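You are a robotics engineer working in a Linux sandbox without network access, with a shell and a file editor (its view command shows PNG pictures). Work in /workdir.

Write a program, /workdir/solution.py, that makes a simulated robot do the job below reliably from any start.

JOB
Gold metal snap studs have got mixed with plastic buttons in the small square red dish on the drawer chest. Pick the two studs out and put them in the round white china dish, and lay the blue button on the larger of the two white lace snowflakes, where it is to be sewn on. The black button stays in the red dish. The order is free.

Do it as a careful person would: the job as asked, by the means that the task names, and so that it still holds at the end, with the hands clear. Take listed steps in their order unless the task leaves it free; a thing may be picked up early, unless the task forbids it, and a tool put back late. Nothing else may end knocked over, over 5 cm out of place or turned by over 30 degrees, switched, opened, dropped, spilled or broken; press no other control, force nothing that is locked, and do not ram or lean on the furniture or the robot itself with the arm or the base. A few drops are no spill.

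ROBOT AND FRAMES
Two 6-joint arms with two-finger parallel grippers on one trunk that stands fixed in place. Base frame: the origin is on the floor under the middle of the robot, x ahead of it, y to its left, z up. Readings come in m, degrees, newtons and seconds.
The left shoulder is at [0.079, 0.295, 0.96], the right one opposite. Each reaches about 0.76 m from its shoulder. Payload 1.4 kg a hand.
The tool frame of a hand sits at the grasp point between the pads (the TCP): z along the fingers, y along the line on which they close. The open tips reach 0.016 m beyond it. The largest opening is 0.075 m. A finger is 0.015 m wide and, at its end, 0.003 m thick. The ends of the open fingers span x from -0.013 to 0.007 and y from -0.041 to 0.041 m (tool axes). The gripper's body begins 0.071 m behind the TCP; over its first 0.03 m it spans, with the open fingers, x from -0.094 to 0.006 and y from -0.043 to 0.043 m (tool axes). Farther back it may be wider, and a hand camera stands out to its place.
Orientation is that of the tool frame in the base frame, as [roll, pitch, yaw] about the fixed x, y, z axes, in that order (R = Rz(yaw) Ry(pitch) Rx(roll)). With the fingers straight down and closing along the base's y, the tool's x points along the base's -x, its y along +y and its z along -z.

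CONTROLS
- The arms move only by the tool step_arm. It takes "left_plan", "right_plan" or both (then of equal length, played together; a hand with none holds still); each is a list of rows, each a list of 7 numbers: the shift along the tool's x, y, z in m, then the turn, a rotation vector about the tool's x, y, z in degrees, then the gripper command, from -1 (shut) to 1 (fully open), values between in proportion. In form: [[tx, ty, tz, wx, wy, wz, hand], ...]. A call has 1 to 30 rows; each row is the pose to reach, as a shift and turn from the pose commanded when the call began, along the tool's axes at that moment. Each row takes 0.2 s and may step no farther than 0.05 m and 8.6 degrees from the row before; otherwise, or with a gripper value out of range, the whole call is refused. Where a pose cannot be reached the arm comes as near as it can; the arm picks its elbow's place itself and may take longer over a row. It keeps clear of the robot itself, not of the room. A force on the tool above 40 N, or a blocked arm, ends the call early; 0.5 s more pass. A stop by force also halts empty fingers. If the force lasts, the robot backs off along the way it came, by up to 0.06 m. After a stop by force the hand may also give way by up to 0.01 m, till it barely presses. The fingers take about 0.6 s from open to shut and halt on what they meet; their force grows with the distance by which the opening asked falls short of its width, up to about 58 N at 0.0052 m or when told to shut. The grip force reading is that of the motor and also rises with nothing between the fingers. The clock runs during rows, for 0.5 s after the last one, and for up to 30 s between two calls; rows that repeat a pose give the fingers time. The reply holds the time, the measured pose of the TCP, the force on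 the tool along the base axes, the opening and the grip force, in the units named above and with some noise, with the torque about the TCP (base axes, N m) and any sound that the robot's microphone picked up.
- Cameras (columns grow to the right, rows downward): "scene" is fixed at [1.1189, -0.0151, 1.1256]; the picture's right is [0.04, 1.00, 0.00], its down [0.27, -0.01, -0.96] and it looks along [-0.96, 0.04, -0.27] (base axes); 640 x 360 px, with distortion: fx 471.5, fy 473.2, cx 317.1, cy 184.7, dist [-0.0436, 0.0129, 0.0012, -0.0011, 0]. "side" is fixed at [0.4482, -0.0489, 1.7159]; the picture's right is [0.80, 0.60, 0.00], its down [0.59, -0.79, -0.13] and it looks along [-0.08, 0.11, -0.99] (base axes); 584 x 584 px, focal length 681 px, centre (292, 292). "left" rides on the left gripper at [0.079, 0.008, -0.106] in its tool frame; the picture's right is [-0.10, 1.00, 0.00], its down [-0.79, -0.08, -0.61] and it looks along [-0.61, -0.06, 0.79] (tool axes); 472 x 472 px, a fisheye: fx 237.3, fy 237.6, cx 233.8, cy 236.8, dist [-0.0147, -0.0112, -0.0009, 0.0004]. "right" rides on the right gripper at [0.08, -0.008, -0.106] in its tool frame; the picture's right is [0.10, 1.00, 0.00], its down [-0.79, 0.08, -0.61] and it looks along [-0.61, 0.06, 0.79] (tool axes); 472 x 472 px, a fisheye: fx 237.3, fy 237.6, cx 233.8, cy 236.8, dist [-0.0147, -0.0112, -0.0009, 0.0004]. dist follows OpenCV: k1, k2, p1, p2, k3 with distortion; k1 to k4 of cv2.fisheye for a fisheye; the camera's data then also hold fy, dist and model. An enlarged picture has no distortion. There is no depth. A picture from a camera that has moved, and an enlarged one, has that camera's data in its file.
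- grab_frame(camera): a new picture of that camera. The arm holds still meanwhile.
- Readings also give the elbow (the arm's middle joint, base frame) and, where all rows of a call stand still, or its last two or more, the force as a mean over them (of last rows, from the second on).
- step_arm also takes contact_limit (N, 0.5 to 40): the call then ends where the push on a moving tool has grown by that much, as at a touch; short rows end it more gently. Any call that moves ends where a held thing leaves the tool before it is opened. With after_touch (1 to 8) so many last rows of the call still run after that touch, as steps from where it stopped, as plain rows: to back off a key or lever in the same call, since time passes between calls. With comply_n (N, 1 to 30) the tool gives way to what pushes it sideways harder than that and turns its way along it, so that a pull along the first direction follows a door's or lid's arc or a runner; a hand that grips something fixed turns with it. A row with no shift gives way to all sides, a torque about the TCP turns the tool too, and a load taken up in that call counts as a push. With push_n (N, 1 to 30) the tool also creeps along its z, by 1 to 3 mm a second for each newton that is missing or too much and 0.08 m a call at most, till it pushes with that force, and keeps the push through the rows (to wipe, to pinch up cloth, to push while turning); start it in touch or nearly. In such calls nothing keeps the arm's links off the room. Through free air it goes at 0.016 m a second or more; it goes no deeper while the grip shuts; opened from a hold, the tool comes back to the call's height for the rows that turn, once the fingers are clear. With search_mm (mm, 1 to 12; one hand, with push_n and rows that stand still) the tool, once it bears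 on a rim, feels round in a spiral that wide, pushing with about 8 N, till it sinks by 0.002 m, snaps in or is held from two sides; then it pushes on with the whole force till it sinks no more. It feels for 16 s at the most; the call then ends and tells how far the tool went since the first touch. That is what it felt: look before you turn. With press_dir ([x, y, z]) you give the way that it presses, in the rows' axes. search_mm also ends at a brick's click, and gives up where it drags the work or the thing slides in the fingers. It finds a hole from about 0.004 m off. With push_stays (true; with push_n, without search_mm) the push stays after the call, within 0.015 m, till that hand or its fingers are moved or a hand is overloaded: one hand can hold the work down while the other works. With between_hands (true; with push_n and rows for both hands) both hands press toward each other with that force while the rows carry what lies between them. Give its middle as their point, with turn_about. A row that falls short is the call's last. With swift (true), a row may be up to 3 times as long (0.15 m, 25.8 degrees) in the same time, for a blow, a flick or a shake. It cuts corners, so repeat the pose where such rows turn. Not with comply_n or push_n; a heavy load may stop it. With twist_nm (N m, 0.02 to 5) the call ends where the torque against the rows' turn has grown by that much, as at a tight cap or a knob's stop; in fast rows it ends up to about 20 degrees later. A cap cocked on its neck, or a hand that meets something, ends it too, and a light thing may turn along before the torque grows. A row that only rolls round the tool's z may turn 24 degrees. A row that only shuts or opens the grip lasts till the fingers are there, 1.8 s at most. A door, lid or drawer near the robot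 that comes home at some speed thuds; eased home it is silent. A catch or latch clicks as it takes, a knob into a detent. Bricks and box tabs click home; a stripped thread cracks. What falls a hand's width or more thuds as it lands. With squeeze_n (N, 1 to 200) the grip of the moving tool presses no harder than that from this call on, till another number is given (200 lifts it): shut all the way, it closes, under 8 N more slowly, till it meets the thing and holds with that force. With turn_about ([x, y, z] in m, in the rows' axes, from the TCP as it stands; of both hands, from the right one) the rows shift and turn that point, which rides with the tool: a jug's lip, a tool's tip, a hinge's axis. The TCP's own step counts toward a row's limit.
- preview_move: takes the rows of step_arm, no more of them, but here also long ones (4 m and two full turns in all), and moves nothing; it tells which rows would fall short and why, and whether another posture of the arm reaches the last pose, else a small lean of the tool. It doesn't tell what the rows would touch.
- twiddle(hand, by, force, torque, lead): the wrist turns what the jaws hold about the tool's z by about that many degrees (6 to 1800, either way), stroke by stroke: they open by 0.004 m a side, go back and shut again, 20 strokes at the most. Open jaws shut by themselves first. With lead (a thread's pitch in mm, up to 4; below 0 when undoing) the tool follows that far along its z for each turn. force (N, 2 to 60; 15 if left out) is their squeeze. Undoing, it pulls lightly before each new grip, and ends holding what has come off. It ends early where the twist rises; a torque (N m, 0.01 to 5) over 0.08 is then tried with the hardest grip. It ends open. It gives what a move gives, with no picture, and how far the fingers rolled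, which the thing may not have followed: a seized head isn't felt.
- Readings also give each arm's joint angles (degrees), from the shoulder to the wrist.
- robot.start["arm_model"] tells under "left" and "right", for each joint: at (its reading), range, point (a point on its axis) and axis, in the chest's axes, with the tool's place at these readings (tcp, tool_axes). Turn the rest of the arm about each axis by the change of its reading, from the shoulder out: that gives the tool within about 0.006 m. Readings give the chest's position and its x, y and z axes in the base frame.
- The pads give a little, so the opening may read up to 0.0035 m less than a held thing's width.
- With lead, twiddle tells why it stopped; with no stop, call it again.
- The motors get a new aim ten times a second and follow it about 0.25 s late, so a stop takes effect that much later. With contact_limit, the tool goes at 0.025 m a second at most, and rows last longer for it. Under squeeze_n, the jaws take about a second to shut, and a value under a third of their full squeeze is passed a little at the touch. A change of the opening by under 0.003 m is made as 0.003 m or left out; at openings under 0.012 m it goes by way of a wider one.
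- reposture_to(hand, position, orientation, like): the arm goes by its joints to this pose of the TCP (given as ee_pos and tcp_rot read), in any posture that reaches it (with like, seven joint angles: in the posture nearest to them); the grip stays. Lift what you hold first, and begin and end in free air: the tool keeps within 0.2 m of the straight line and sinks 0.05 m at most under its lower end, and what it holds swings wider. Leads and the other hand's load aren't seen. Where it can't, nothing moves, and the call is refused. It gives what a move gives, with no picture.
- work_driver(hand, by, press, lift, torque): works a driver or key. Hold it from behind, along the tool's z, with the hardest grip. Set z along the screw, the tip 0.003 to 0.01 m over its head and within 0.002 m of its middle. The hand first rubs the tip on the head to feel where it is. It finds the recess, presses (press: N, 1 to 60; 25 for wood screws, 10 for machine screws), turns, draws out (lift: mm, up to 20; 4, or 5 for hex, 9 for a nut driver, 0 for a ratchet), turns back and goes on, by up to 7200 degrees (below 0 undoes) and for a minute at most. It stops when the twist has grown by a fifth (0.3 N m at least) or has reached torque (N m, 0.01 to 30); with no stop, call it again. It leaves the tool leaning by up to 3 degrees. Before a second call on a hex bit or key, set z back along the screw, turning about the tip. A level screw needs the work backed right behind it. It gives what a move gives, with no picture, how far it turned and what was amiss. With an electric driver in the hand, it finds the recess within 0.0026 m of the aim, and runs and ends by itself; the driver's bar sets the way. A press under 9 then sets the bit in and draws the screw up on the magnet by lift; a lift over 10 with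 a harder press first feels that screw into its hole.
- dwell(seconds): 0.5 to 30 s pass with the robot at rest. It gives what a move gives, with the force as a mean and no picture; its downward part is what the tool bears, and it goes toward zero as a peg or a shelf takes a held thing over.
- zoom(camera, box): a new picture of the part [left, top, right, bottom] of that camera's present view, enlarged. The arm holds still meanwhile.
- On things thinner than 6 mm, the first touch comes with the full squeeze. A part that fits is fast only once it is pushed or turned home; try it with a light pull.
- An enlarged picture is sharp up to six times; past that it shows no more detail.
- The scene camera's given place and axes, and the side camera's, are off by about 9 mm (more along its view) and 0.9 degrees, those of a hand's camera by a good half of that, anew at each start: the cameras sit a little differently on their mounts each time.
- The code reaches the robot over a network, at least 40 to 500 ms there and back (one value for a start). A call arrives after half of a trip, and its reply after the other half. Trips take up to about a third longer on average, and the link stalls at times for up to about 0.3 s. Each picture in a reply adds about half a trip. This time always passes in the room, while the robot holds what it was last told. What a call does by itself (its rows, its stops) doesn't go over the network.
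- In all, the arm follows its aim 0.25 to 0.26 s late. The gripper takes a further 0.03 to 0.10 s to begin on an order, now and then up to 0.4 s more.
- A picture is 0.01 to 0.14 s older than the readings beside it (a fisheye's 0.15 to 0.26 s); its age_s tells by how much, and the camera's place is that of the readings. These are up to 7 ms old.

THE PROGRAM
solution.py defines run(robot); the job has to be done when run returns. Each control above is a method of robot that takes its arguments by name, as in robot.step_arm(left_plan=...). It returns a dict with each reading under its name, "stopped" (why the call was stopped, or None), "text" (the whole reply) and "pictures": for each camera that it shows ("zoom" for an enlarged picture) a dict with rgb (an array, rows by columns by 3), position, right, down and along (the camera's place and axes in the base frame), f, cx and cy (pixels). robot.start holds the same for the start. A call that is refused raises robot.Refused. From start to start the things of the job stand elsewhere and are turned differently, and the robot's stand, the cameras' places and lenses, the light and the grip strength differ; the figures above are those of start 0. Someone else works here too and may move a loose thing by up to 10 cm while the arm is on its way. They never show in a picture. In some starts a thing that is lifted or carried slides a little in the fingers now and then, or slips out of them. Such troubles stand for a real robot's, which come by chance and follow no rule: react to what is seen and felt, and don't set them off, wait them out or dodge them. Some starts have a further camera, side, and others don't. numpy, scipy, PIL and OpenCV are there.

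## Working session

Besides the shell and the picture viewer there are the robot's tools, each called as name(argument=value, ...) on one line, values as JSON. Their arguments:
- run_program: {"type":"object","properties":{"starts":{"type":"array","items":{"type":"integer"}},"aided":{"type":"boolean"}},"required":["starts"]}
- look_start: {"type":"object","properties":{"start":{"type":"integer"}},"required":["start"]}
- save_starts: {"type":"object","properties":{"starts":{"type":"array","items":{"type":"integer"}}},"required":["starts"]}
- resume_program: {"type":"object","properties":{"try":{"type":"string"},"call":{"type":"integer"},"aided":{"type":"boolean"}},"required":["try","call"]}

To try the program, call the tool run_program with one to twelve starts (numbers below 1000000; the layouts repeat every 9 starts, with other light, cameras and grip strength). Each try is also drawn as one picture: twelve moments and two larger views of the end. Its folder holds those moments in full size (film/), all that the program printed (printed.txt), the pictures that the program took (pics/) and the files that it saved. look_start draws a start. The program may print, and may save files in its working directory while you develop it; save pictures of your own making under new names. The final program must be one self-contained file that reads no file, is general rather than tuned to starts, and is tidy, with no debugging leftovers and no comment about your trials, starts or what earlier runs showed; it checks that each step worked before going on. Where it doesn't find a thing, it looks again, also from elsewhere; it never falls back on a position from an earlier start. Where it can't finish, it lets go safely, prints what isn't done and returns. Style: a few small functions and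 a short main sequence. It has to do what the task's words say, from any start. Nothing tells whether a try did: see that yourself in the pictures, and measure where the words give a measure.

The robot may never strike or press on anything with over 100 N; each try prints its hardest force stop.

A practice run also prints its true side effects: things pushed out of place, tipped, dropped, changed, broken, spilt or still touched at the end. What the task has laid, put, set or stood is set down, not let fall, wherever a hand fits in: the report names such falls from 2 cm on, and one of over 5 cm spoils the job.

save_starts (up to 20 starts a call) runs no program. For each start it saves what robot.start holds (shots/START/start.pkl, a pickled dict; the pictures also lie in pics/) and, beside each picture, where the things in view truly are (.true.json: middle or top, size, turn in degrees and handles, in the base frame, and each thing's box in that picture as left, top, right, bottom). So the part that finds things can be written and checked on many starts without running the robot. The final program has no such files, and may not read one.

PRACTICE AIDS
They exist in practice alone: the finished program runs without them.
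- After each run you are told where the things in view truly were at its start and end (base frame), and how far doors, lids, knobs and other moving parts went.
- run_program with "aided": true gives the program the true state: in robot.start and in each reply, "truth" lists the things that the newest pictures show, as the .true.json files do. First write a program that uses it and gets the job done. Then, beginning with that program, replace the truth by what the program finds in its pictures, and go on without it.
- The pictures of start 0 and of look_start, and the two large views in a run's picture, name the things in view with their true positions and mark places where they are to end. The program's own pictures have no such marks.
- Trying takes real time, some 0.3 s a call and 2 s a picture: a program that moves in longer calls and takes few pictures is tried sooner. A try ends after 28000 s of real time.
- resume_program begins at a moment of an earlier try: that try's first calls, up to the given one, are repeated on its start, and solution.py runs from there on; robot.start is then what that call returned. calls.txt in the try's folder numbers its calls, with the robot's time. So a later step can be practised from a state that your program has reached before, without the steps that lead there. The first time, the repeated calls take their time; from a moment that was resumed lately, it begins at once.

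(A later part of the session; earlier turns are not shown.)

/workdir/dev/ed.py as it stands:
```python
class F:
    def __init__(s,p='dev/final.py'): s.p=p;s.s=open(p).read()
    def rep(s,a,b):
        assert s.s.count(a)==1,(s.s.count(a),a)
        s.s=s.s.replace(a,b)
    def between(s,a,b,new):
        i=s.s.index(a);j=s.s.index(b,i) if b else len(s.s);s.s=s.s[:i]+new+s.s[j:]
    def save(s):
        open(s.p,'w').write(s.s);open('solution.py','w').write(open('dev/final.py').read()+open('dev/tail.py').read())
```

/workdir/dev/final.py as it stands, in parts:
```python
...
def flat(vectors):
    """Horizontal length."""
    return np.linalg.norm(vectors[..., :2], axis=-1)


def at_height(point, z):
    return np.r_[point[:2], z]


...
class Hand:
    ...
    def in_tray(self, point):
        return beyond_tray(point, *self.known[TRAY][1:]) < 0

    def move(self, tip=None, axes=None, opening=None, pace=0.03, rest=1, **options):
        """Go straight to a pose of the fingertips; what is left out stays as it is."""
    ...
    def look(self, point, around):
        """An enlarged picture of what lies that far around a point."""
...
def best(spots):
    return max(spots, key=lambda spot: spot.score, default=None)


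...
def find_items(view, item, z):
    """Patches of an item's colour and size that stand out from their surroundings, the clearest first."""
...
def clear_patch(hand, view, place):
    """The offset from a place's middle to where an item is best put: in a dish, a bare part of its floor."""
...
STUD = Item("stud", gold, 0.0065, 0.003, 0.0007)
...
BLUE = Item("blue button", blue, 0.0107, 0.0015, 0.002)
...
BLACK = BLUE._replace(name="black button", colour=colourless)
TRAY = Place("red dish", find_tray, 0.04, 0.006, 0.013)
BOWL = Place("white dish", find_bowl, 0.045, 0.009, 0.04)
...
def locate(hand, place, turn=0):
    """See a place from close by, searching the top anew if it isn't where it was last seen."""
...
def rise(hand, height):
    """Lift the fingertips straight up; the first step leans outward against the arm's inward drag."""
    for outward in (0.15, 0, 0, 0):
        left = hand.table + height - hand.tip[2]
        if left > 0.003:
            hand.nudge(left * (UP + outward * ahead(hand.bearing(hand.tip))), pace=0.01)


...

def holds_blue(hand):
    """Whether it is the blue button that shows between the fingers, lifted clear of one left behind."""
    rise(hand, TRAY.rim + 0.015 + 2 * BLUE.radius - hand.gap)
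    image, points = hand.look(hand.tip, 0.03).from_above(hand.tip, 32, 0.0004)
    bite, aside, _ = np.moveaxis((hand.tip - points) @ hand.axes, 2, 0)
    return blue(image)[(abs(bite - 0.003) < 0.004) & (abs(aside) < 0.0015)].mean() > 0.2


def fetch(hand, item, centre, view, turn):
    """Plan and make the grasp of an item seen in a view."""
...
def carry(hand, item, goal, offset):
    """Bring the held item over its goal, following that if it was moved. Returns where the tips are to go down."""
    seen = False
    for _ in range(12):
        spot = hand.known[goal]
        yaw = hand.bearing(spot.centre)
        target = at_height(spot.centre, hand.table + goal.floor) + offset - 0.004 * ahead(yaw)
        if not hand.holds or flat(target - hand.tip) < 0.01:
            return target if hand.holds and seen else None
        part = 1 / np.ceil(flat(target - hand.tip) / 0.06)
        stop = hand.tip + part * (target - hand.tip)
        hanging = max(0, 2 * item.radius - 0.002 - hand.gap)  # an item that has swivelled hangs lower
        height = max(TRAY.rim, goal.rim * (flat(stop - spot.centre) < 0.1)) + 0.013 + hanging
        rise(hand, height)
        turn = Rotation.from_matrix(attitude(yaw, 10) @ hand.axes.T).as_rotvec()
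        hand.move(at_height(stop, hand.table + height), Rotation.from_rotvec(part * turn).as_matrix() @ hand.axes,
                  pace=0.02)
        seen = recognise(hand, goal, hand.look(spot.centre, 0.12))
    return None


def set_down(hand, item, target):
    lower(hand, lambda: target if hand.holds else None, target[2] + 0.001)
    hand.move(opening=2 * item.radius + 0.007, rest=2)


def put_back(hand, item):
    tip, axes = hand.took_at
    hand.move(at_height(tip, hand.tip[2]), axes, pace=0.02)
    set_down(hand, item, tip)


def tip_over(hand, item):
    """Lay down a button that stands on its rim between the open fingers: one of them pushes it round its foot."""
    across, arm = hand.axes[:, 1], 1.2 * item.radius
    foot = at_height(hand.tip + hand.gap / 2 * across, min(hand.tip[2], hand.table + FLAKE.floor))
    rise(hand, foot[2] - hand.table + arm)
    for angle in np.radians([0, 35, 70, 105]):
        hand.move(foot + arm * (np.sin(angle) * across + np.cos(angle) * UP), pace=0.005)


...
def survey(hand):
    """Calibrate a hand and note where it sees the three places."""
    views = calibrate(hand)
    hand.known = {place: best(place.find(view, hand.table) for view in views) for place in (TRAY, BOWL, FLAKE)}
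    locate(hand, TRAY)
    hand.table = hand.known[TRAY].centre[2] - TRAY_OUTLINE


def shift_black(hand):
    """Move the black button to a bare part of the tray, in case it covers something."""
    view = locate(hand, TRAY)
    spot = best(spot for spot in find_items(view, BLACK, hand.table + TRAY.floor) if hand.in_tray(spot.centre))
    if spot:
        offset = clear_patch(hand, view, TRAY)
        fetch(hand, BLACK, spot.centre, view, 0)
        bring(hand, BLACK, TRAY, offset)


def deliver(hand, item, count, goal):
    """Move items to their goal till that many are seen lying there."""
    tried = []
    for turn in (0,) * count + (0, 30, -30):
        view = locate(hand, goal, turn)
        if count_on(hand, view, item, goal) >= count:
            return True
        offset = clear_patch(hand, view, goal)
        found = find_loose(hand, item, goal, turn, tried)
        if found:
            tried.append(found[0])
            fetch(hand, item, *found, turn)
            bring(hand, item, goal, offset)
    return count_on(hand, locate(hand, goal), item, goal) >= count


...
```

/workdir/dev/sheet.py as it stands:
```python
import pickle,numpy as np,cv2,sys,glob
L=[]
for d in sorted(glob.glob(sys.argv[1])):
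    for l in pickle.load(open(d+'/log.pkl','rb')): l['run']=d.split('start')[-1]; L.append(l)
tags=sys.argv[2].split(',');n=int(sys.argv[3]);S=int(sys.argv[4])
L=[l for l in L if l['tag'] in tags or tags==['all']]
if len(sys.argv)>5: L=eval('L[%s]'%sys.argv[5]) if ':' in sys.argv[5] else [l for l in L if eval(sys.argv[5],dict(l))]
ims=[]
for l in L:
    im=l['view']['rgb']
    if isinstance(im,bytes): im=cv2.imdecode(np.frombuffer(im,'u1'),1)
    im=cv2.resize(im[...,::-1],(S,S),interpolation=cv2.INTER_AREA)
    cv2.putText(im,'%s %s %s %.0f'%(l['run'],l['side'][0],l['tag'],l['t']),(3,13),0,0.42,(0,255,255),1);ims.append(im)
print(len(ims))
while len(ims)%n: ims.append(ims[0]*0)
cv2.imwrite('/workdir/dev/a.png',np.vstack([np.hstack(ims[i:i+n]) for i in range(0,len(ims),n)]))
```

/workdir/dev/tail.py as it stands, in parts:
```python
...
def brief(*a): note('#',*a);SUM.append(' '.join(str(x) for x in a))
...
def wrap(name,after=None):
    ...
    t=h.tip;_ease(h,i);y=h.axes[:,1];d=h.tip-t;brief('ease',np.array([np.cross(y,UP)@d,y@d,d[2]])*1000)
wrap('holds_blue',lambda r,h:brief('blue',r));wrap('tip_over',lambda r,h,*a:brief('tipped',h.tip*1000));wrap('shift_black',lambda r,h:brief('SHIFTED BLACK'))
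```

run_program(starts=[46,48,49,53], aided=true)

```text
start 46: the program ran to its end; ended at 387 s after 308 calls; force stops 0; side effects: button was pushed out of place; picture: runs/022_start46/film.png
truly, at the start (base frame, m): snap stud middle [0.432, 0.028, 0.767], turned -90.0 degrees; bead dish middle [0.46, -0.198, 0.78], turned 158.0 degrees; snap stud middle [0.432, -0.008, 0.767], turned -90.0 degrees; button middle [0.468, -0.008, 0.767], turned -90.0 degrees; large lace snowflake middle [0.47, 0.191, 0.763], turned -78.0 degrees; stud dish middle [0.45, 0.01, 0.767], turned -90.0 degrees; button middle [0.468, 0.028, 0.766], turned -90.0 degrees; small lace snowflake middle [0.516, 0.095, 0.763], turned -85.0 degrees; christmas stocking middle [0.55, -0.061, 0.762], its own corners [[0.562, 0.169, 0.763], [0.431, -0.216, 0.762], [0.731, -0.004, 0.763], [0.643, 0.124, 0.764]], 100% lying open; top chest drawer middle [0.568, 0.03, 0.684], slid to 0.0 (shut 0.0, open 0.344); lace bowl middle [0.68, -0.191, 0.778], turned -78.0 degrees
truly, at the end (base frame, m): snap stud middle [0.47, -0.205, 0.771], turned -174.0 degrees; bead dish middle [0.459, -0.197, 0.78], turned 158.0 degrees; snap stud middle [0.458, -0.199, 0.771], turned -123.0 degrees; button middle [0.471, 0.191, 0.767], turned -16.0 degrees; large lace snowflake middle [0.47, 0.191, 0.763], turned -78.0 degrees; small lace snowflake middle [0.516, 0.095, 0.763], turned -85.0 degrees; lace house middle [0.574, -0.493, 0.813], turned -57.0 degrees; button middle [0.446, 0.017, 0.766], turned -57.0 degrees; stud dish middle [0.461, 0.017, 0.766], turned -93.0 degrees; table runner middle [0.493, -0.555, 0.746], its own corners [[0.04, -0.378, 0.746], [0.04, -0.74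, 0.746], [0.946, -0.74, 0.746], [0.946, -0.362, 0.746]], 100% lying open; christmas stocking middle [0.55, -0.061, 0.762], its own corners [[0.562, 0.169, 0.763], [0.431, -0.216, 0.762], [0.731, -0.004, 0.763], [0.643, 0.124, 0.764]], 100% lying open; lace card middle [0.698, -0.464, 0.819], turned -90.0 degrees; lace bowl middle [0.68, -0.191, 0.778], turned -78.0 degrees
truly, parts that move: top chest drawer slides from 0 (shut) to 344 (open) mm: 0 at the start, 0 to 0 on the way, 0 at the end; second chest drawer slides from 0 (shut) to 344 (open) mm: 0 at the start, 0 to 0 on the way, 0 at the end; third chest drawer slides from 0 (shut) to 344 (open) mm: 0 at the start, 0 to 0 on the way, 0 at the end

start 48: the program ran to its end; ended at 603 s after 456 calls; force stops 0; side effects: button was pushed out of place; picture: runs/022_start48/film.png
truly, at the start (base frame, m): snap stud middle [0.432, 0.028, 0.767], turned -90.0 degrees; bead dish middle [0.448, -0.206, 0.78], turned -4.0 degrees; snap stud middle [0.432, -0.008, 0.767], turned -90.0 degrees; button middle [0.468, -0.008, 0.767], turned -90.0 degrees; large lace snowflake middle [0.47, 0.191, 0.763], turned -78.0 degrees; stud dish middle [0.45, 0.01, 0.767], turned -90.0 degrees; button middle [0.468, 0.028, 0.766], turned -90.0 degrees; small lace snowflake middle [0.516, 0.095, 0.763], turned -85.0 degrees; christmas stocking middle [0.55, -0.061, 0.762], its own corners [[0.562, 0.169, 0.763], [0.434, -0.212, 0.761], [0.731, -0.004, 0.763], [0.643, 0.124, 0.764]], 100% lying open; top chest drawer middle [0.568, 0.03, 0.684], slid to 0.0 (shut 0.0, open 0.344)
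truly, at the end (base frame, m): snap stud middle [0.461, -0.199, 0.771], turned -97.0 degrees; bead dish middle [0.45, -0.206, 0.78], turned -5.0 degrees; snap stud middle [0.442, -0.21, 0.771], turned -118.0 degrees; button middle [0.474, 0.192, 0.767], turned -12.0 degrees; large lace snowflake middle [0.469, 0.193, 0.763], turned -75.0 degrees; small lace snowflake middle [0.524, 0.108, 0.764], turned -77.0 degrees; button middle [0.47, 0.043, 0.766], turned 144.0 degrees; lace house middle [0.574, -0.493, 0.813], turned -57.0 degrees; stud dish middle [0.476, 0.035, 0.766], turned -105.0 degrees; table runner middle [0.493, -0.555, 0.746], its own corners [[0.04, -0.378, 0.746], [0.04, -0.74, 0.746], [0.946, -0.74, 0.746], [0.946, -0.362, 0.746]], 100% lying open; christmas stocking middle [0.55, -0.061, 0.762], its own corners [[0.562, 0.169, 0.763], [0.435, -0.211, 0.761], [0.731, -0.004, 0.763], [0.643, 0.124, 0.764]], 100% lying open; lace card middle [0.698, -0.464, 0.819], turned -90.0 degrees; lace bowl middle [0.68, -0.191, 0.778], turned -78.0 degrees
truly, parts that move: top chest drawer slides from 0 (shut) to 344 (open) mm: 0 at the start, 0 to 0 on the way, 0 at the end; second chest drawer slides from 0 (shut) to 344 (open) mm: 0 at the start, 0 to 0 on the way, 0 at the end; third chest drawer slides from 0 (shut) to 344 (open) mm: 0 at the start, 0 to 0 on the way, 0 at the end

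start 49: the program ran to its end; ended at 703 s after 570 calls; force stops 0; side effects: none; picture: runs/022_start49/film.png
truly, at the start (base frame, m): snap stud middle [0.432, -0.022, 0.767], turned -90.0 degrees; bead dish middle [0.473, -0.259, 0.78], turned -176.0 degrees; snap stud middle [0.432, -0.058, 0.767], turned -90.0 degrees; button middle [0.468, -0.058, 0.767], turned -90.0 degrees; large lace snowflake middle [0.47, 0.141, 0.763], turned -78.0 degrees; stud dish middle [0.45, -0.04, 0.767], turned -90.0 degrees; button middle [0.468, -0.022, 0.766], turned -90.0 degrees; small lace snowflake middle [0.516, 0.045, 0.763], turned -85.0 degrees; christmas stocking middle [0.55, -0.111, 0.762], its own corners [[0.562, 0.119, 0.763], [0.431, -0.266, 0.762], [0.731, -0.054, 0.763], [0.643, 0.074, 0.764]], 100% lying open; lace bowl middle [0.68, -0.241, 0.778], turned -78.0 degrees; top chest drawer middle [0.568, -0.02, 0.684], slid to 0.0 (shut 0.0, open 0.344)
truly, at the end (base frame, m): snap stud middle [0.466, -0.26, 0.771], turned -81.0 degrees; bead dish middle [0.473, -0.257, 0.78], turned -177.0 degrees; snap stud middle [0.473, -0.242, 0.772], turned -170.0 degrees; button middle [0.47, 0.143, 0.767], turned -18.0 degrees; large lace snowflake middle [0.47, 0.142, 0.763], turned -76.0 degrees; button middle [0.458, -0.024, 0.766], turned 10.0 degrees; stud dish middle [0.459, -0.024, 0.766], turned -98.0 degrees; christmas stocking middle [0.55, -0.11, 0.762], its own corners [[0.562, 0.119, 0.763], [0.431, -0.265, 0.763], [0.731, -0.054, 0.763], [0.643, 0.074, 0.764]], 100% lying open; small lace snowflake middle [0.518, 0.051, 0.763], turned -88.0 degrees; lace house middle [0.574, -0.543, 0.813], turned -57.0 degrees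; table runner middle [0.493, -0.605, 0.746], its own corners [[0.04, -0.428, 0.746], [0.04, -0.79, 0.746], [0.946, -0.79, 0.746], [0.946, -0.412, 0.746]], 100% lying open; lace bowl middle [0.68, -0.241, 0.778], turned -78.0 degrees
truly, parts that move: top chest drawer slides from 0 (shut) to 344 (open) mm: 0 at the start, 0 to 0 on the way, 0 at the end; second chest drawer slides from 0 (shut) to 344 (open) mm: 0 at the start, 0 to 0 on the way, 0 at the end; third chest drawer slides from 0 (shut) to 344 (open) mm: 0 at the start, 0 to 0 on the way, 0 at the end; fourth chest drawer slides from 0 (shut) to 344 (open) mm: 0 at the start, 0 to 0 on the way, 0 at the end

start 53: the program ran to its end; ended at 406 s after 305 calls; force stops 1, the hardest at 40 N; side effects: button was pushed out of place; picture: runs/022_start53/film.png
truly, at the start (base frame, m): snap stud middle [0.432, -0.022, 0.766], turned -90.0 degrees; bead dish middle [0.464, -0.243, 0.78], turned -82.0 degrees; snap stud middle [0.432, -0.058, 0.767], turned -90.0 degrees; button middle [0.468, -0.058, 0.766], turned -90.0 degrees; large lace snowflake middle [0.47, 0.141, 0.763], turned -78.0 degrees; stud dish middle [0.45, -0.04, 0.766], turned -90.0 degrees; button middle [0.468, -0.022, 0.766], turned -90.0 degrees; christmas stocking middle [0.55, -0.111, 0.762], its own corners [[0.562, 0.119, 0.763], [0.43, -0.266, 0.762], [0.731, -0.054, 0.763], [0.643, 0.074, 0.764]], 100% lying open; small lace snowflake middle [0.516, 0.045, 0.763], turned -85.0 degrees; lace bowl middle [0.68, -0.241, 0.778], turned -78.0 degrees; top chest drawer middle [0.568, -0.02, 0.684], slid to 0.0 (shut 0.0, open 0.344)
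truly, at the end (base frame, m): snap stud middle [0.463, -0.243, 0.771], turned -86.0 degrees; bead dish middle [0.461, -0.242, 0.78], turned -85.0 degrees; snap stud middle [0.447, -0.242, 0.771], turned -90.0 degrees; button middle [0.463, 0.142, 0.769], turned -22.0 degrees; large lace snowflake middle [0.468, 0.141, 0.763], turned -78.0 degrees; button middle [0.48, 0.135, 0.767], turned -160.0 degrees; stud dish middle [0.456, -0.027, 0.766], turned -96.0 degrees; christmas stocking middle [0.55, -0.111, 0.762], its own corners [[0.562, 0.119, 0.763], [0.43, -0.266, 0.762], [0.731, -0.054, 0.763], [0.643, 0.074, 0.764]], 100% lying open; small lace snowflake middle [0.517, 0.047, 0.763], turned -86.0 degrees; lace house middle [0.574, -0.543, 0.813], turned -57.0 degrees; table runner middle [0.493, -0.605, 0.746], its own corners [[0.04, -0.428, 0.746], [0.04, -0.79, 0.746], [0.946, -0.79, 0.746], [0.946, -0.412, 0.746]], 100% lying open; lace bowl middle [0.68, -0.241, 0.778], turned -78.0 degrees; lace card middle [0.698, -0.514, 0.819], turned -90.0 degrees
truly, parts that move: top chest drawer slides from 0 (shut) to 344 (open) mm: 0 at the start, 0 to 0 on the way, 0 at the end; second chest drawer slides from 0 (shut) to 344 (open) mm: 0 at the start, 0 to 0 on the way, 0 at the end; third chest drawer slides from 0 (shut) to 344 (open) mm: 0 at the start, 0 to 0 on the way, 0 at the end; fourth chest drawer slides from 0 (shut) to 344 (open) mm: 0 at the start, 0 to 0 on the way, 0 at the end
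Not done: the black button is not to be seen in the red dish.
```

```bash
cd /workdir && for s in 53 49 48 46; do echo == $s; cat runs/022_start$s/brief.txt | sed -E 's/rel z/down/g; s/ +/ /g; s/sag.*eye \[[^]]*\]//' | cut -c1-260; done; python dev/sheet.py 'runs/022_start53' locate,touch,holds_blue,count 7 220 't>235'
```

```text
== 53

 right table 755  | r0.2 yaw60 lean2 b6 op29 | z765.9 | shut g20.8 | rel [ 5.1 -2.6 2. ] g20.7 | carry [454.6 -48.2 765.9] g20.7 | down766.8 F5.1 | COVERED blue button | n=0 | 
 t89 loose [424.5 -17. 765.9] | r0.1 yaw-40 lean2 b3 op23 | z763.5 | shut g11.7 | rel [5.7 1.2 0.7] g11.7 | carry [ 448.8 -240.9 766.3] g11.7 | down767.5 F2.3 | n=1 | 
 t152 loose [427.3 -45.8 763.3] | r0.2 yaw-30 lean2 b3 op21 | z762.7 | shut g11.7 | rel [ 2. -1.9 0.7] g11.7 | carry [ 432.8 -239.9 765.7] g11.7 | STOP 206.7 lower stopped in row 2 (right hand): the force on the to [ 435.6 -239.4 767.5] | down767.3 F2.0 | n=2 
 left table 757  | n=0 | 
 t251 loose [464.6 -75.5 772.2] | RIM r0.1 yaw30 lean18 b6 op31 | z769.3 | shut g19.9 | rel [5.5 0.3 9. ] g19.9 | blue True | carry [462.5 125.7 770.2] g19.9 | down769.4 F0.5 | n=0 | 
 t313 loose [466.8 -76.3 769.2] | r0.4 yaw-50 lean24 b3 op29 | z771.7 | z770.7 | shut g20.6 | rel [ 0.4 -0.7 2. ] g20.6 | blue True | carry [459.5 126.7 772.2] g20.6 | down771.6 F0.3 | n=1 | n=0
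== 49

 right table 760  | r0.2 yaw-40 lean2 b6 op29 | z764.5 | shut g20.7 | rel [3.1 1.2 2. ] g20.7 | carry [457.9 -48.7 764.4] g20.7 | down768.7 F0.4 | COVERED blue button | n=0 | 
 t87 loose [427.8 -15.5 764.4] | r0.1 yaw-40 lean2 b3 op23 | z764.5 | shut g11.8 | rel [ 1.4 -0.8 0.7] g11.8 | carry [ 463.8 -257.9 767.4] g11.8 | down768.0 F2.0 | n=1 | 
 t149 loose [427.1 -47. 764.4] | r0.3 yaw50 lean2 b3 op20 | z764.3 | shut g11.8 | rel [1.3 2.3 0.7] g11.8 | carry [ 465.8 -241.9 767.2] g11.8 | down767.9 F0.7 | n=2 | 
 left table 761  | n=0 | 
 t243 loose [480.8 -66.6 767.5] | RIM r1.0 yaw60 lean24 b1 op27 | z773.2 | z774.3 | z774.0 | z774.4 | shut g0.4 | rel [-2.2 -1.2 7. ] g27.4 | carry None g27.4 | n=0 | 
 t357 loose [481.3 -65.6 767.5] | RIM r1.2 yaw60 lean24 b1 op27 | z773.4 | z764.6 | gone | rel None g27.4 | carry None g27.4 | n=0 | 
 t428 loose [474.8 -53.1 767.5] | RIM r2.5 yaw70 lean24 b-0 op27 | gone | rel None g27.0 | carry None g27.0 | n=0 | 
 t446 loose [474.8 -56.8 767.5] | RIM r0.7 yaw70 lean24 b2 op28 | gone | rel None g28.9 | carry None g28.9 | n=0 | n=0 | 
 t472 loose [475.8 -55.1 767.5] | RIM r0.7 yaw70 lean24 b1 op28 | gone | rel None g28.1 | carry None g28.1 | n=0 | 
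 t488 loose [476.3 -55.1 767.5] | RIM r0.7 yaw70 lean24 b1 op28 | gone | rel None g28.5 | carry None g28.5 | n=0 | 
 t506 loose [474.8 -53.6 767.5] | RIM r2.4 yaw70 lean24 b-0 op27 | gone | rel None g27.0 | carry None g27.0 | n=0 | 
 t524 loose [474.8 -56.8 767.5] | RIM r0.7 yaw70 lean24 b2 op28 | gone | rel None g28.1 | carry None g28.1 | n=0 | r0.2 yaw-60 lean18 b3 op29 | z769.5 | z769.5 | shut g20.7 | rel [2. 2.3 2. ] g20.7 | carry [453.5 -25. 768.8] g20.7 | down766.2 F1.2 | SHIFTED BL
 t622 loose [475.8 -56.8 768.8] | r1.1 yaw-60 lean24 b3 op27 | z766.3 | z766.8 | shut g20.7 | rel [1.2 2.3 2. ] g20.7 | blue True | carry [474.3 138.8 767.9] g20.7 | down768.3 F-0.3 | n=1 | n=1
== 48

 right table 759  | r0.2 yaw50 lean13 b4 op29 | z764.1 | shut g20.5 | rel [ 3. -1.3 2. ] g20.5 | carry [439.4 23.9 764.1] g20.5 | down770.1 F1.2 | COVERED stud | n=0 | 
 t94 loose [437.1 -5.9 764.1] | r0.2 yaw0 lean4 b2 op21 | z764.1 | shut g11.8 | rel [ 0.6 -0.9 0.7] g11.8 | carry [ 440. -214. 767.1] g11.8 | down767.4 F2.5 | n=1 | 
 t156 loose [434.8 32.1 764.1] | r6.4 yaw110 lean18 b-0 op19 | gone | rel None g18.6 | carry None g18.6 | n=1 | 
 t176 loose [435.1 32.1 764.1] | r6.6 yaw-20 lean30 b1 op23 | z769.9 | gone | rel None g23.2 | carry None g23.2 | n=1 | 
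 t242 loose [460.5 48.5 761.1] | r5.3 yaw40 lean24 b1 op20 | gone | rel None g20.5 | carry None g20.5 | n=1 | 
 t259 loose [464.1 46.4 764.1] | r4.2 yaw50 lean30 b0 op23 | gone | rel None g23.2 | carry None g23.2 | n=1 | 
 left table 760  | n=0 | 
 t311 loose [495.4 5.4 767. ] | r0.2 yaw-60 lean13 b4 op29 | z764.1 | shut g20.5 | rel [5.5 0.5 2. ] g20.5 | blue True | carry [483.9 197. 764.7] g20.5 | down764.3 F3.7 | n=1 | n=1 | n=1 | 
 t389 loose [459.6 47.4 764.1] | r0.2 yaw-110 lean4 b2 op22 | z770.3 | z770.1 | shut g0.0 | rel [ 2. -0.8 -0.3] g22.0 | carry None g22.0 | n=1 | 
 t458 loose [475.3 46.1 764.1] | r1.0 yaw10 lean18 b1 op21 | z767.7 | z764.6 | z767.7 | z764.2 | shut g11.4 | STOP 563.0 rise stopped in row 4 (right hand): the held thing left [484.6 50.8 765.7] | rel [2.6 0.3 0.7] g3.8 | carry [ 444. -201. 767.7] g3.8 | down
== 46

 right table 762  | r0.2 yaw-40 lean13 b4 op29 | z765.6 | z766.4 | shut g20.9 | rel [ 1. -0.1 2. ] g20.9 | carry [429.3 27.8 766.1] g20.9 | down770.8 F0.6 | COVERED stud | n=0 | 
 t107 loose [426.3 -3.8 766.1] | r0.2 yaw10 lean4 b2 op20 | z764.7 | shut g11.8 | rel [ 2.5 -0.9 0.7] g11.8 | carry [ 449.5 -203.6 767.7] g11.8 | down767.6 F1.4 | n=1 | 
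 t167 loose [428.6 31.5 764.7] | r5.1 yaw110 lean13 b1 op19 | gone | rel None g18.6 | carry None g18.6 | n=1 | 
 t187 loose [428.6 31.2 764.7] | r0.2 yaw-40 lean2 b3 op22 | z771.7 | shut g0.0 | rel None g22.0 | carry None g22.0 | n=1 | 
 t230 loose [431.8 39.5 764.7] | r0.4 yaw50 lean8 b2 op23 | z765.1 | shut g11.8 | rel [-0.1 2.4 0.7] g11.8 | carry [ 464.5 -208.6 767.9] g11.8 | down767.6 F1.5 | n=2 | 
 left table 760  | n=0 | 
 t326 loose [476.1 -8.2 764.6] | r0.1 yaw-50 lean8 b7 op31 | z764.4 | shut g20.5 | rel [4.7 0.9 2. ] g20.5 | blue True | carry [472.7 192.3 765.4] g20.5 | down764.1 F1.3 | n=1 | n=1
11
```

View /workdir/dev/a.png

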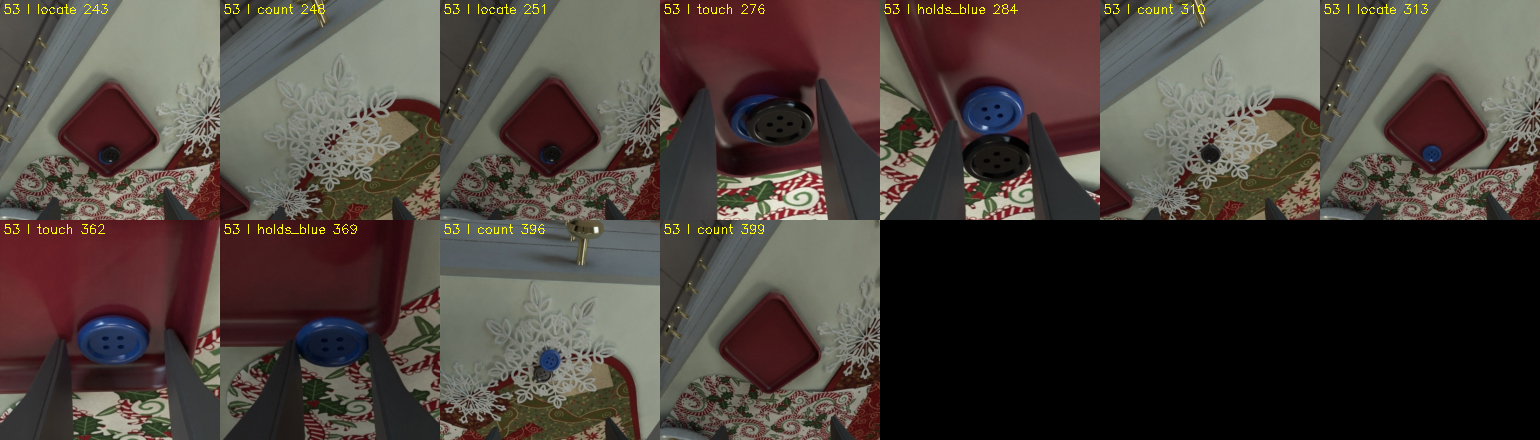

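```bash
cd /workdir && python - <<'E'
import sys;sys.path.insert(0,'/workdir/dev')
from ed import F
t=F('dev/tail.py')
t.rep("wrap('shift_black',lambda r,h:brief('SHIFTED BLACK'))","wrap('shift_black',lambda r,*a:r and brief('SHIFTED BLACK'))")
t.save()
f=F()
f.between('    """Whether it is the blue button that shows','    image, points = hand.look(hand.tip','''    """Whether the blue button shows between the fingers, after a step aside from one left lying."""
    rise(hand, TRAY.rim + 0.013 + hanging(hand, BLUE))
    hand.move(hand.tip + 0.02 * hand.axes[:, 1], pace=0.02)
''')
f.rep("(abs(bite - 0.003) < 0.004) & (abs(aside) < 0.0015)].mean() > 0.2","(abs(bite - 0.004) < 0.005) & (abs(aside) < 0.0015)].mean() > 0.2")
f.rep('''def holds_blue(hand):''','''def hanging(hand, item):
    """How far an item that has swivelled in the fingers may hang below them."""
    return max(0, 2 * item.radius - 0.002 - hand.gap)


def holds_blue(hand):''')
f.rep('''        hanging = max(0, 2 * item.radius - 0.002 - hand.gap)  # an item that has swivelled hangs lower
''','')
f.rep("+ 0.013 + hanging\n","+ 0.013 + hanging(hand, item)\n")
f.between('def put_back(hand, item):','def tip_over','''def put_back(hand, item, shift=0):
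    """Set the held item down as it was taken, at the same spot or so far from it."""
    tip, axes = hand.took_at
    hand.move(at_height(tip + shift, hand.tip[2]), axes, pace=0.02)
    set_down(hand, item, tip + shift)


''')
f.between('def shift_black(hand):','def deliver','''def shift_black(hand, point, view, within):
    """Move the black button to a bare part of the tray, if it lies on top and that near a point."""
    spot = best(spot for spot in find_items(view, BLACK, hand.table + TRAY.floor) if hand.in_tray(spot.centre))
    if spot is None or spot.score < 1 or flat(spot.centre - point) > within:
        return False
    shift = hand.known[TRAY].centre + clear_patch(hand, view, TRAY) - spot.centre
    fetch(hand, BLACK, spot.centre, view, 0)
    if hand.holds:
        put_back(hand, BLACK, at_height(shift, 0))
    rise(hand, BOWL.rim + 0.02)
    return True


''')
f.rep('''        if found:
            tried''','''        if found and not shift_black(hand, *found, BLACK.radius + item.radius / 2):
            tried''')
f.rep("            shift_black(hand)\n","            shift_black(hand, hand.tip, locate(hand, TRAY), np.inf)\n")
f.save()
E
cat > dev/cover.py <<'E'

# ---- harness: lay the black button on something first
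_take,STATE=take_turn,{}
def take_turn(hand,item,count,goal,uncover):
    if not STATE:
        STATE['x']=1;survey(hand);view=locate(hand,TRAY);z=hand.table+TRAY.floor
        pos=lambda k:best(s for s in find_items(view,k,z) if hand.in_tray(s.centre)).centre
        kind=BLUE if hand.known[TRAY].centre[1]<-0.01 else STUD
        off=at_height(pos(kind)-pos(BLACK),0)
        fetch(hand,BLACK,pos(BLACK),view,0);put_back(hand,BLACK,0.9*off);rise(hand,0.06);brief('COVERED',kind.name)
    return _take(hand,item,count,goal,uncover)
E
cat dev/final.py dev/tail.py dev/cover.py > solution.py
```

```text
(no output)
```

run_program(starts=[48,49,53], aided=true)

```text
start 48: the program ran to its end; ended at 409 s after 303 calls; force stops 0; side effects: none; picture: runs/023_start48/film.png
truly, at the start (base frame, m): snap stud middle [0.432, 0.028, 0.767], turned -90.0 degrees; bead dish middle [0.448, -0.206, 0.78], turned -4.0 degrees; snap stud middle [0.432, -0.008, 0.767], turned -90.0 degrees; button middle [0.468, -0.008, 0.767], turned -90.0 degrees; large lace snowflake middle [0.47, 0.191, 0.763], turned -78.0 degrees; stud dish middle [0.45, 0.01, 0.767], turned -90.0 degrees; button middle [0.468, 0.028, 0.766], turned -90.0 degrees; small lace snowflake middle [0.516, 0.095, 0.763], turned -85.0 degrees; christmas stocking middle [0.55, -0.061, 0.762], its own corners [[0.562, 0.169, 0.763], [0.434, -0.212, 0.761], [0.731, -0.004, 0.763], [0.643, 0.124, 0.764]], 100% lying open; top chest drawer middle [0.568, 0.03, 0.684], slid to 0.0 (shut 0.0, open 0.344)
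truly, at the end (base frame, m): snap stud middle [0.455, -0.194, 0.771], turned -89.0 degrees; bead dish middle [0.448, -0.206, 0.78], turned -4.0 degrees; snap stud middle [0.446, -0.208, 0.771], turned -167.0 degrees; button middle [0.472, 0.19, 0.767], turned -16.0 degrees; large lace snowflake middle [0.47, 0.191, 0.763], turned -77.0 degrees; small lace snowflake middle [0.516, 0.095, 0.763], turned -85.0 degrees; lace house middle [0.574, -0.493, 0.813], turned -57.0 degrees; stud dish middle [0.448, 0.019, 0.766], turned -88.0 degrees; button middle [0.436, -0.002, 0.766], turned -77.0 degrees; table runner middle [0.493, -0.555, 0.746], its own corners [[0.04, -0.378, 0.746], [0.04, -0.74, 0.746], [0.946, -0.74, 0.746], [0.946, -0.362, 0.746]], 100% lying open; christmas stocking middle [0.55, -0.061, 0.762], its own corners [[0.562, 0.169, 0.763], [0.434, -0.212, 0.761], [0.731, -0.004, 0.763], [0.643, 0.124, 0.764]], 100% lying open; lace card middle [0.698, -0.464, 0.819], turned -90.0 degrees; lace bowl middle [0.68, -0.191, 0.778], turned -78.0 degrees
truly, parts that move: top chest drawer slides from 0 (shut) to 344 (open) mm: 0 at the start, 0 to 0 on the way, 0 at the end; second chest drawer slides from 0 (shut) to 344 (open) mm: 0 at the start, 0 to 0 on the way, 0 at the end; third chest drawer slides from 0 (shut) to 344 (open) mm: 0 at the start, 0 to 0 on the way, 0 at the end; fourth chest drawer slides from 0 (shut) to 344 (open) mm: -0 at the start, -0 to -0 on the way, -0 at the end

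start 49: the program ran to its end; ended at 395 s after 308 calls; force stops 0; side effects: none; picture: runs/023_start49/film.png
truly, at the start (base frame, m): snap stud middle [0.432, -0.022, 0.767], turned -90.0 degrees; bead dish middle [0.473, -0.259, 0.78], turned -176.0 degrees; snap stud middle [0.432, -0.058, 0.767], turned -90.0 degrees; button middle [0.468, -0.058, 0.767], turned -90.0 degrees; large lace snowflake middle [0.47, 0.141, 0.763], turned -78.0 degrees; stud dish middle [0.45, -0.04, 0.767], turned -90.0 degrees; button middle [0.468, -0.022, 0.766], turned -90.0 degrees; small lace snowflake middle [0.516, 0.045, 0.763], turned -85.0 degrees; christmas stocking middle [0.55, -0.111, 0.762], its own corners [[0.562, 0.119, 0.763], [0.431, -0.266, 0.762], [0.731, -0.054, 0.763], [0.643, 0.074, 0.764]], 100% lying open; lace bowl middle [0.68, -0.241, 0.778], turned -78.0 degrees; top chest drawer middle [0.568, -0.02, 0.684], slid to 0.0 (shut 0.0, open 0.344)
truly, at the end (base frame, m): snap stud middle [0.47, -0.253, 0.771], turned -81.0 degrees; bead dish middle [0.472, -0.255, 0.78], turned 179.0 degrees; snap stud middle [0.454, -0.259, 0.771], turned -128.0 degrees; button middle [0.472, 0.14, 0.767], turned -20.0 degrees; large lace snowflake middle [0.463, 0.141, 0.778], turned -78.0 degrees; button middle [0.448, -0.033, 0.766], turned -95.0 degrees; stud dish middle [0.452, -0.034, 0.767], turned -95.0 degrees; christmas stocking middle [0.55, -0.11, 0.762], its own corners [[0.562, 0.119, 0.763], [0.43, -0.264, 0.762], [0.731, -0.054, 0.763], [0.643, 0.074, 0.764]], 100% lying open; small lace snowflake middle [0.516, 0.046, 0.763], turned -85.0 degrees; lace house middle [0.574, -0.543, 0.813], turned -57.0 degrees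; table runner middle [0.493, -0.605, 0.746], its own corners [[0.04, -0.428, 0.746], [0.04, -0.79, 0.746], [0.946, -0.79, 0.746], [0.946, -0.412, 0.746]], 100% lying open; lace bowl middle [0.68, -0.241, 0.778], turned -78.0 degrees
truly, parts that move: top chest drawer slides from 0 (shut) to 344 (open) mm: 0 at the start, 0 to 0 on the way, 0 at the end; second chest drawer slides from 0 (shut) to 344 (open) mm: 0 at the start, 0 to 0 on the way, 0 at the end; third chest drawer slides from 0 (shut) to 344 (open) mm: 0 at the start, 0 to 0 on the way, 0 at the end; fourth chest drawer slides from 0 (shut) to 344 (open) mm: 0 at the start, 0 to 0 on the way, 0 at the end

start 53: the program ran to its end; ended at 452 s after 352 calls; force stops 0; side effects: none; picture: runs/023_start53/film.png
truly, at the start (base frame, m): snap stud middle [0.432, -0.022, 0.766], turned -90.0 degrees; bead dish middle [0.464, -0.243, 0.78], turned -82.0 degrees; snap stud middle [0.432, -0.058, 0.767], turned -90.0 degrees; button middle [0.468, -0.058, 0.766], turned -90.0 degrees; large lace snowflake middle [0.47, 0.141, 0.763], turned -78.0 degrees; stud dish middle [0.45, -0.04, 0.766], turned -90.0 degrees; button middle [0.468, -0.022, 0.766], turned -90.0 degrees; christmas stocking middle [0.55, -0.111, 0.762], its own corners [[0.562, 0.119, 0.763], [0.43, -0.266, 0.762], [0.731, -0.054, 0.763], [0.643, 0.074, 0.764]], 100% lying open; small lace snowflake middle [0.516, 0.045, 0.763], turned -85.0 degrees; lace bowl middle [0.68, -0.241, 0.778], turned -78.0 degrees; top chest drawer middle [0.568, -0.02, 0.684], slid to 0.0 (shut 0.0, open 0.344)
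truly, at the end (base frame, m): snap stud middle [0.465, -0.229, 0.771], turned -80.0 degrees; bead dish middle [0.464, -0.243, 0.78], turned -82.0 degrees; snap stud middle [0.458, -0.245, 0.771], turned -117.0 degrees; button middle [0.466, 0.142, 0.767], turned -31.0 degrees; large lace snowflake middle [0.47, 0.141, 0.763], turned -78.0 degrees; button middle [0.443, -0.032, 0.766], turned -90.0 degrees; stud dish middle [0.449, -0.031, 0.766], turned -91.0 degrees; christmas stocking middle [0.55, -0.111, 0.762], its own corners [[0.562, 0.119, 0.763], [0.43, -0.266, 0.762], [0.731, -0.054, 0.763], [0.643, 0.074, 0.764]], 100% lying open; small lace snowflake middle [0.516, 0.045, 0.763], turned -85.0 degrees; lace house middle [0.574, -0.543, 0.813], turned -57.0 degrees; table runner middle [0.493, -0.605, 0.746], its own corners [[0.04, -0.428, 0.746], [0.04, -0.79, 0.746], [0.946, -0.79, 0.746], [0.946, -0.412, 0.746]], 100% lying open; lace bowl middle [0.68, -0.241, 0.778], turned -78.0 degrees; lace card middle [0.698, -0.514, 0.819], turned -90.0 degrees
truly, parts that move: top chest drawer slides from 0 (shut) to 344 (open) mm: 0 at the start, 0 to 0 on the way, 0 at the end; second chest drawer slides from 0 (shut) to 344 (open) mm: 0 at the start, 0 to 0 on the way, 0 at the end; third chest drawer slides from 0 (shut) to 344 (open) mm: 0 at the start, 0 to 0 on the way, 0 at the end
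```

```bash
cd /workdir; ls runs | tail -8; ls runs/023_start49; cat runs/023_start49/brief.txt | sed -E 's/rel z/down/g' | tail -80
```

```text
021_start41
022_start46
022_start48
022_start49
022_start53
023_start48
023_start49
023_start53
brief.txt
calls.txt
film
film.png
log.pkl
notes.txt
pics
printed.txt
solution.py

  right table 758 sag [-0.1  1.   2.6] eye [  79.2  -10.2 -126.7] | r0.3 yaw60 lean2 b6 op28 | z765.1 | shut g20.7 | rel [ 3.8 -0.9  2. ] g20.7 | down769.4 F0.9 | PUTBACK | COVERED blue button | n=0 | 
    t89 loose [429.8 -19.  765. ] | r0.1 yaw-40 lean2 b3 op23 | z765.2 | shut g11.5 | rel [ 1.  -0.6  0.7] g8.1 | carry [ 463.7 -257.3  768.1] g7.8 | down767.0 F4.6 | n=1 | 
    t154 loose [428.6 -50.  765.1] | r0.3 yaw10 lean4 b1 op20 | z763.7 | z764.1 | shut g3.7 | rel [2.3 0.2 0.7] g3.7 | carry [ 447.7 -254.3  767.3] g3.7 | down767.5 F2.6 | n=2 | 
  left table 759 sag [-0.5 -2.1  0.2] eye [  73.9    9.2 -114.8] | n=0 | 
    t268 loose [476.6 -64.3 770.5] | r0.2 yaw-50 lean24 b3 op30 | z770.5 | shut g20.7 | rel [2.2 1.4 2. ] g20.7 | down769.8 F1.4 | PUTBACK | SHIFTED BLACK | n=0 | 
    t321 loose [473.8 -65.8 770.8] | r0.2 yaw-50 lean24 b3 op30 | z767.0 | shut g20.7 | rel [2.1 1.2 2. ] g20.7 | blue True | carry [476.1 137.6 768.1] g20.7 | down768.0 F0.6 | n=1 | n=1
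```

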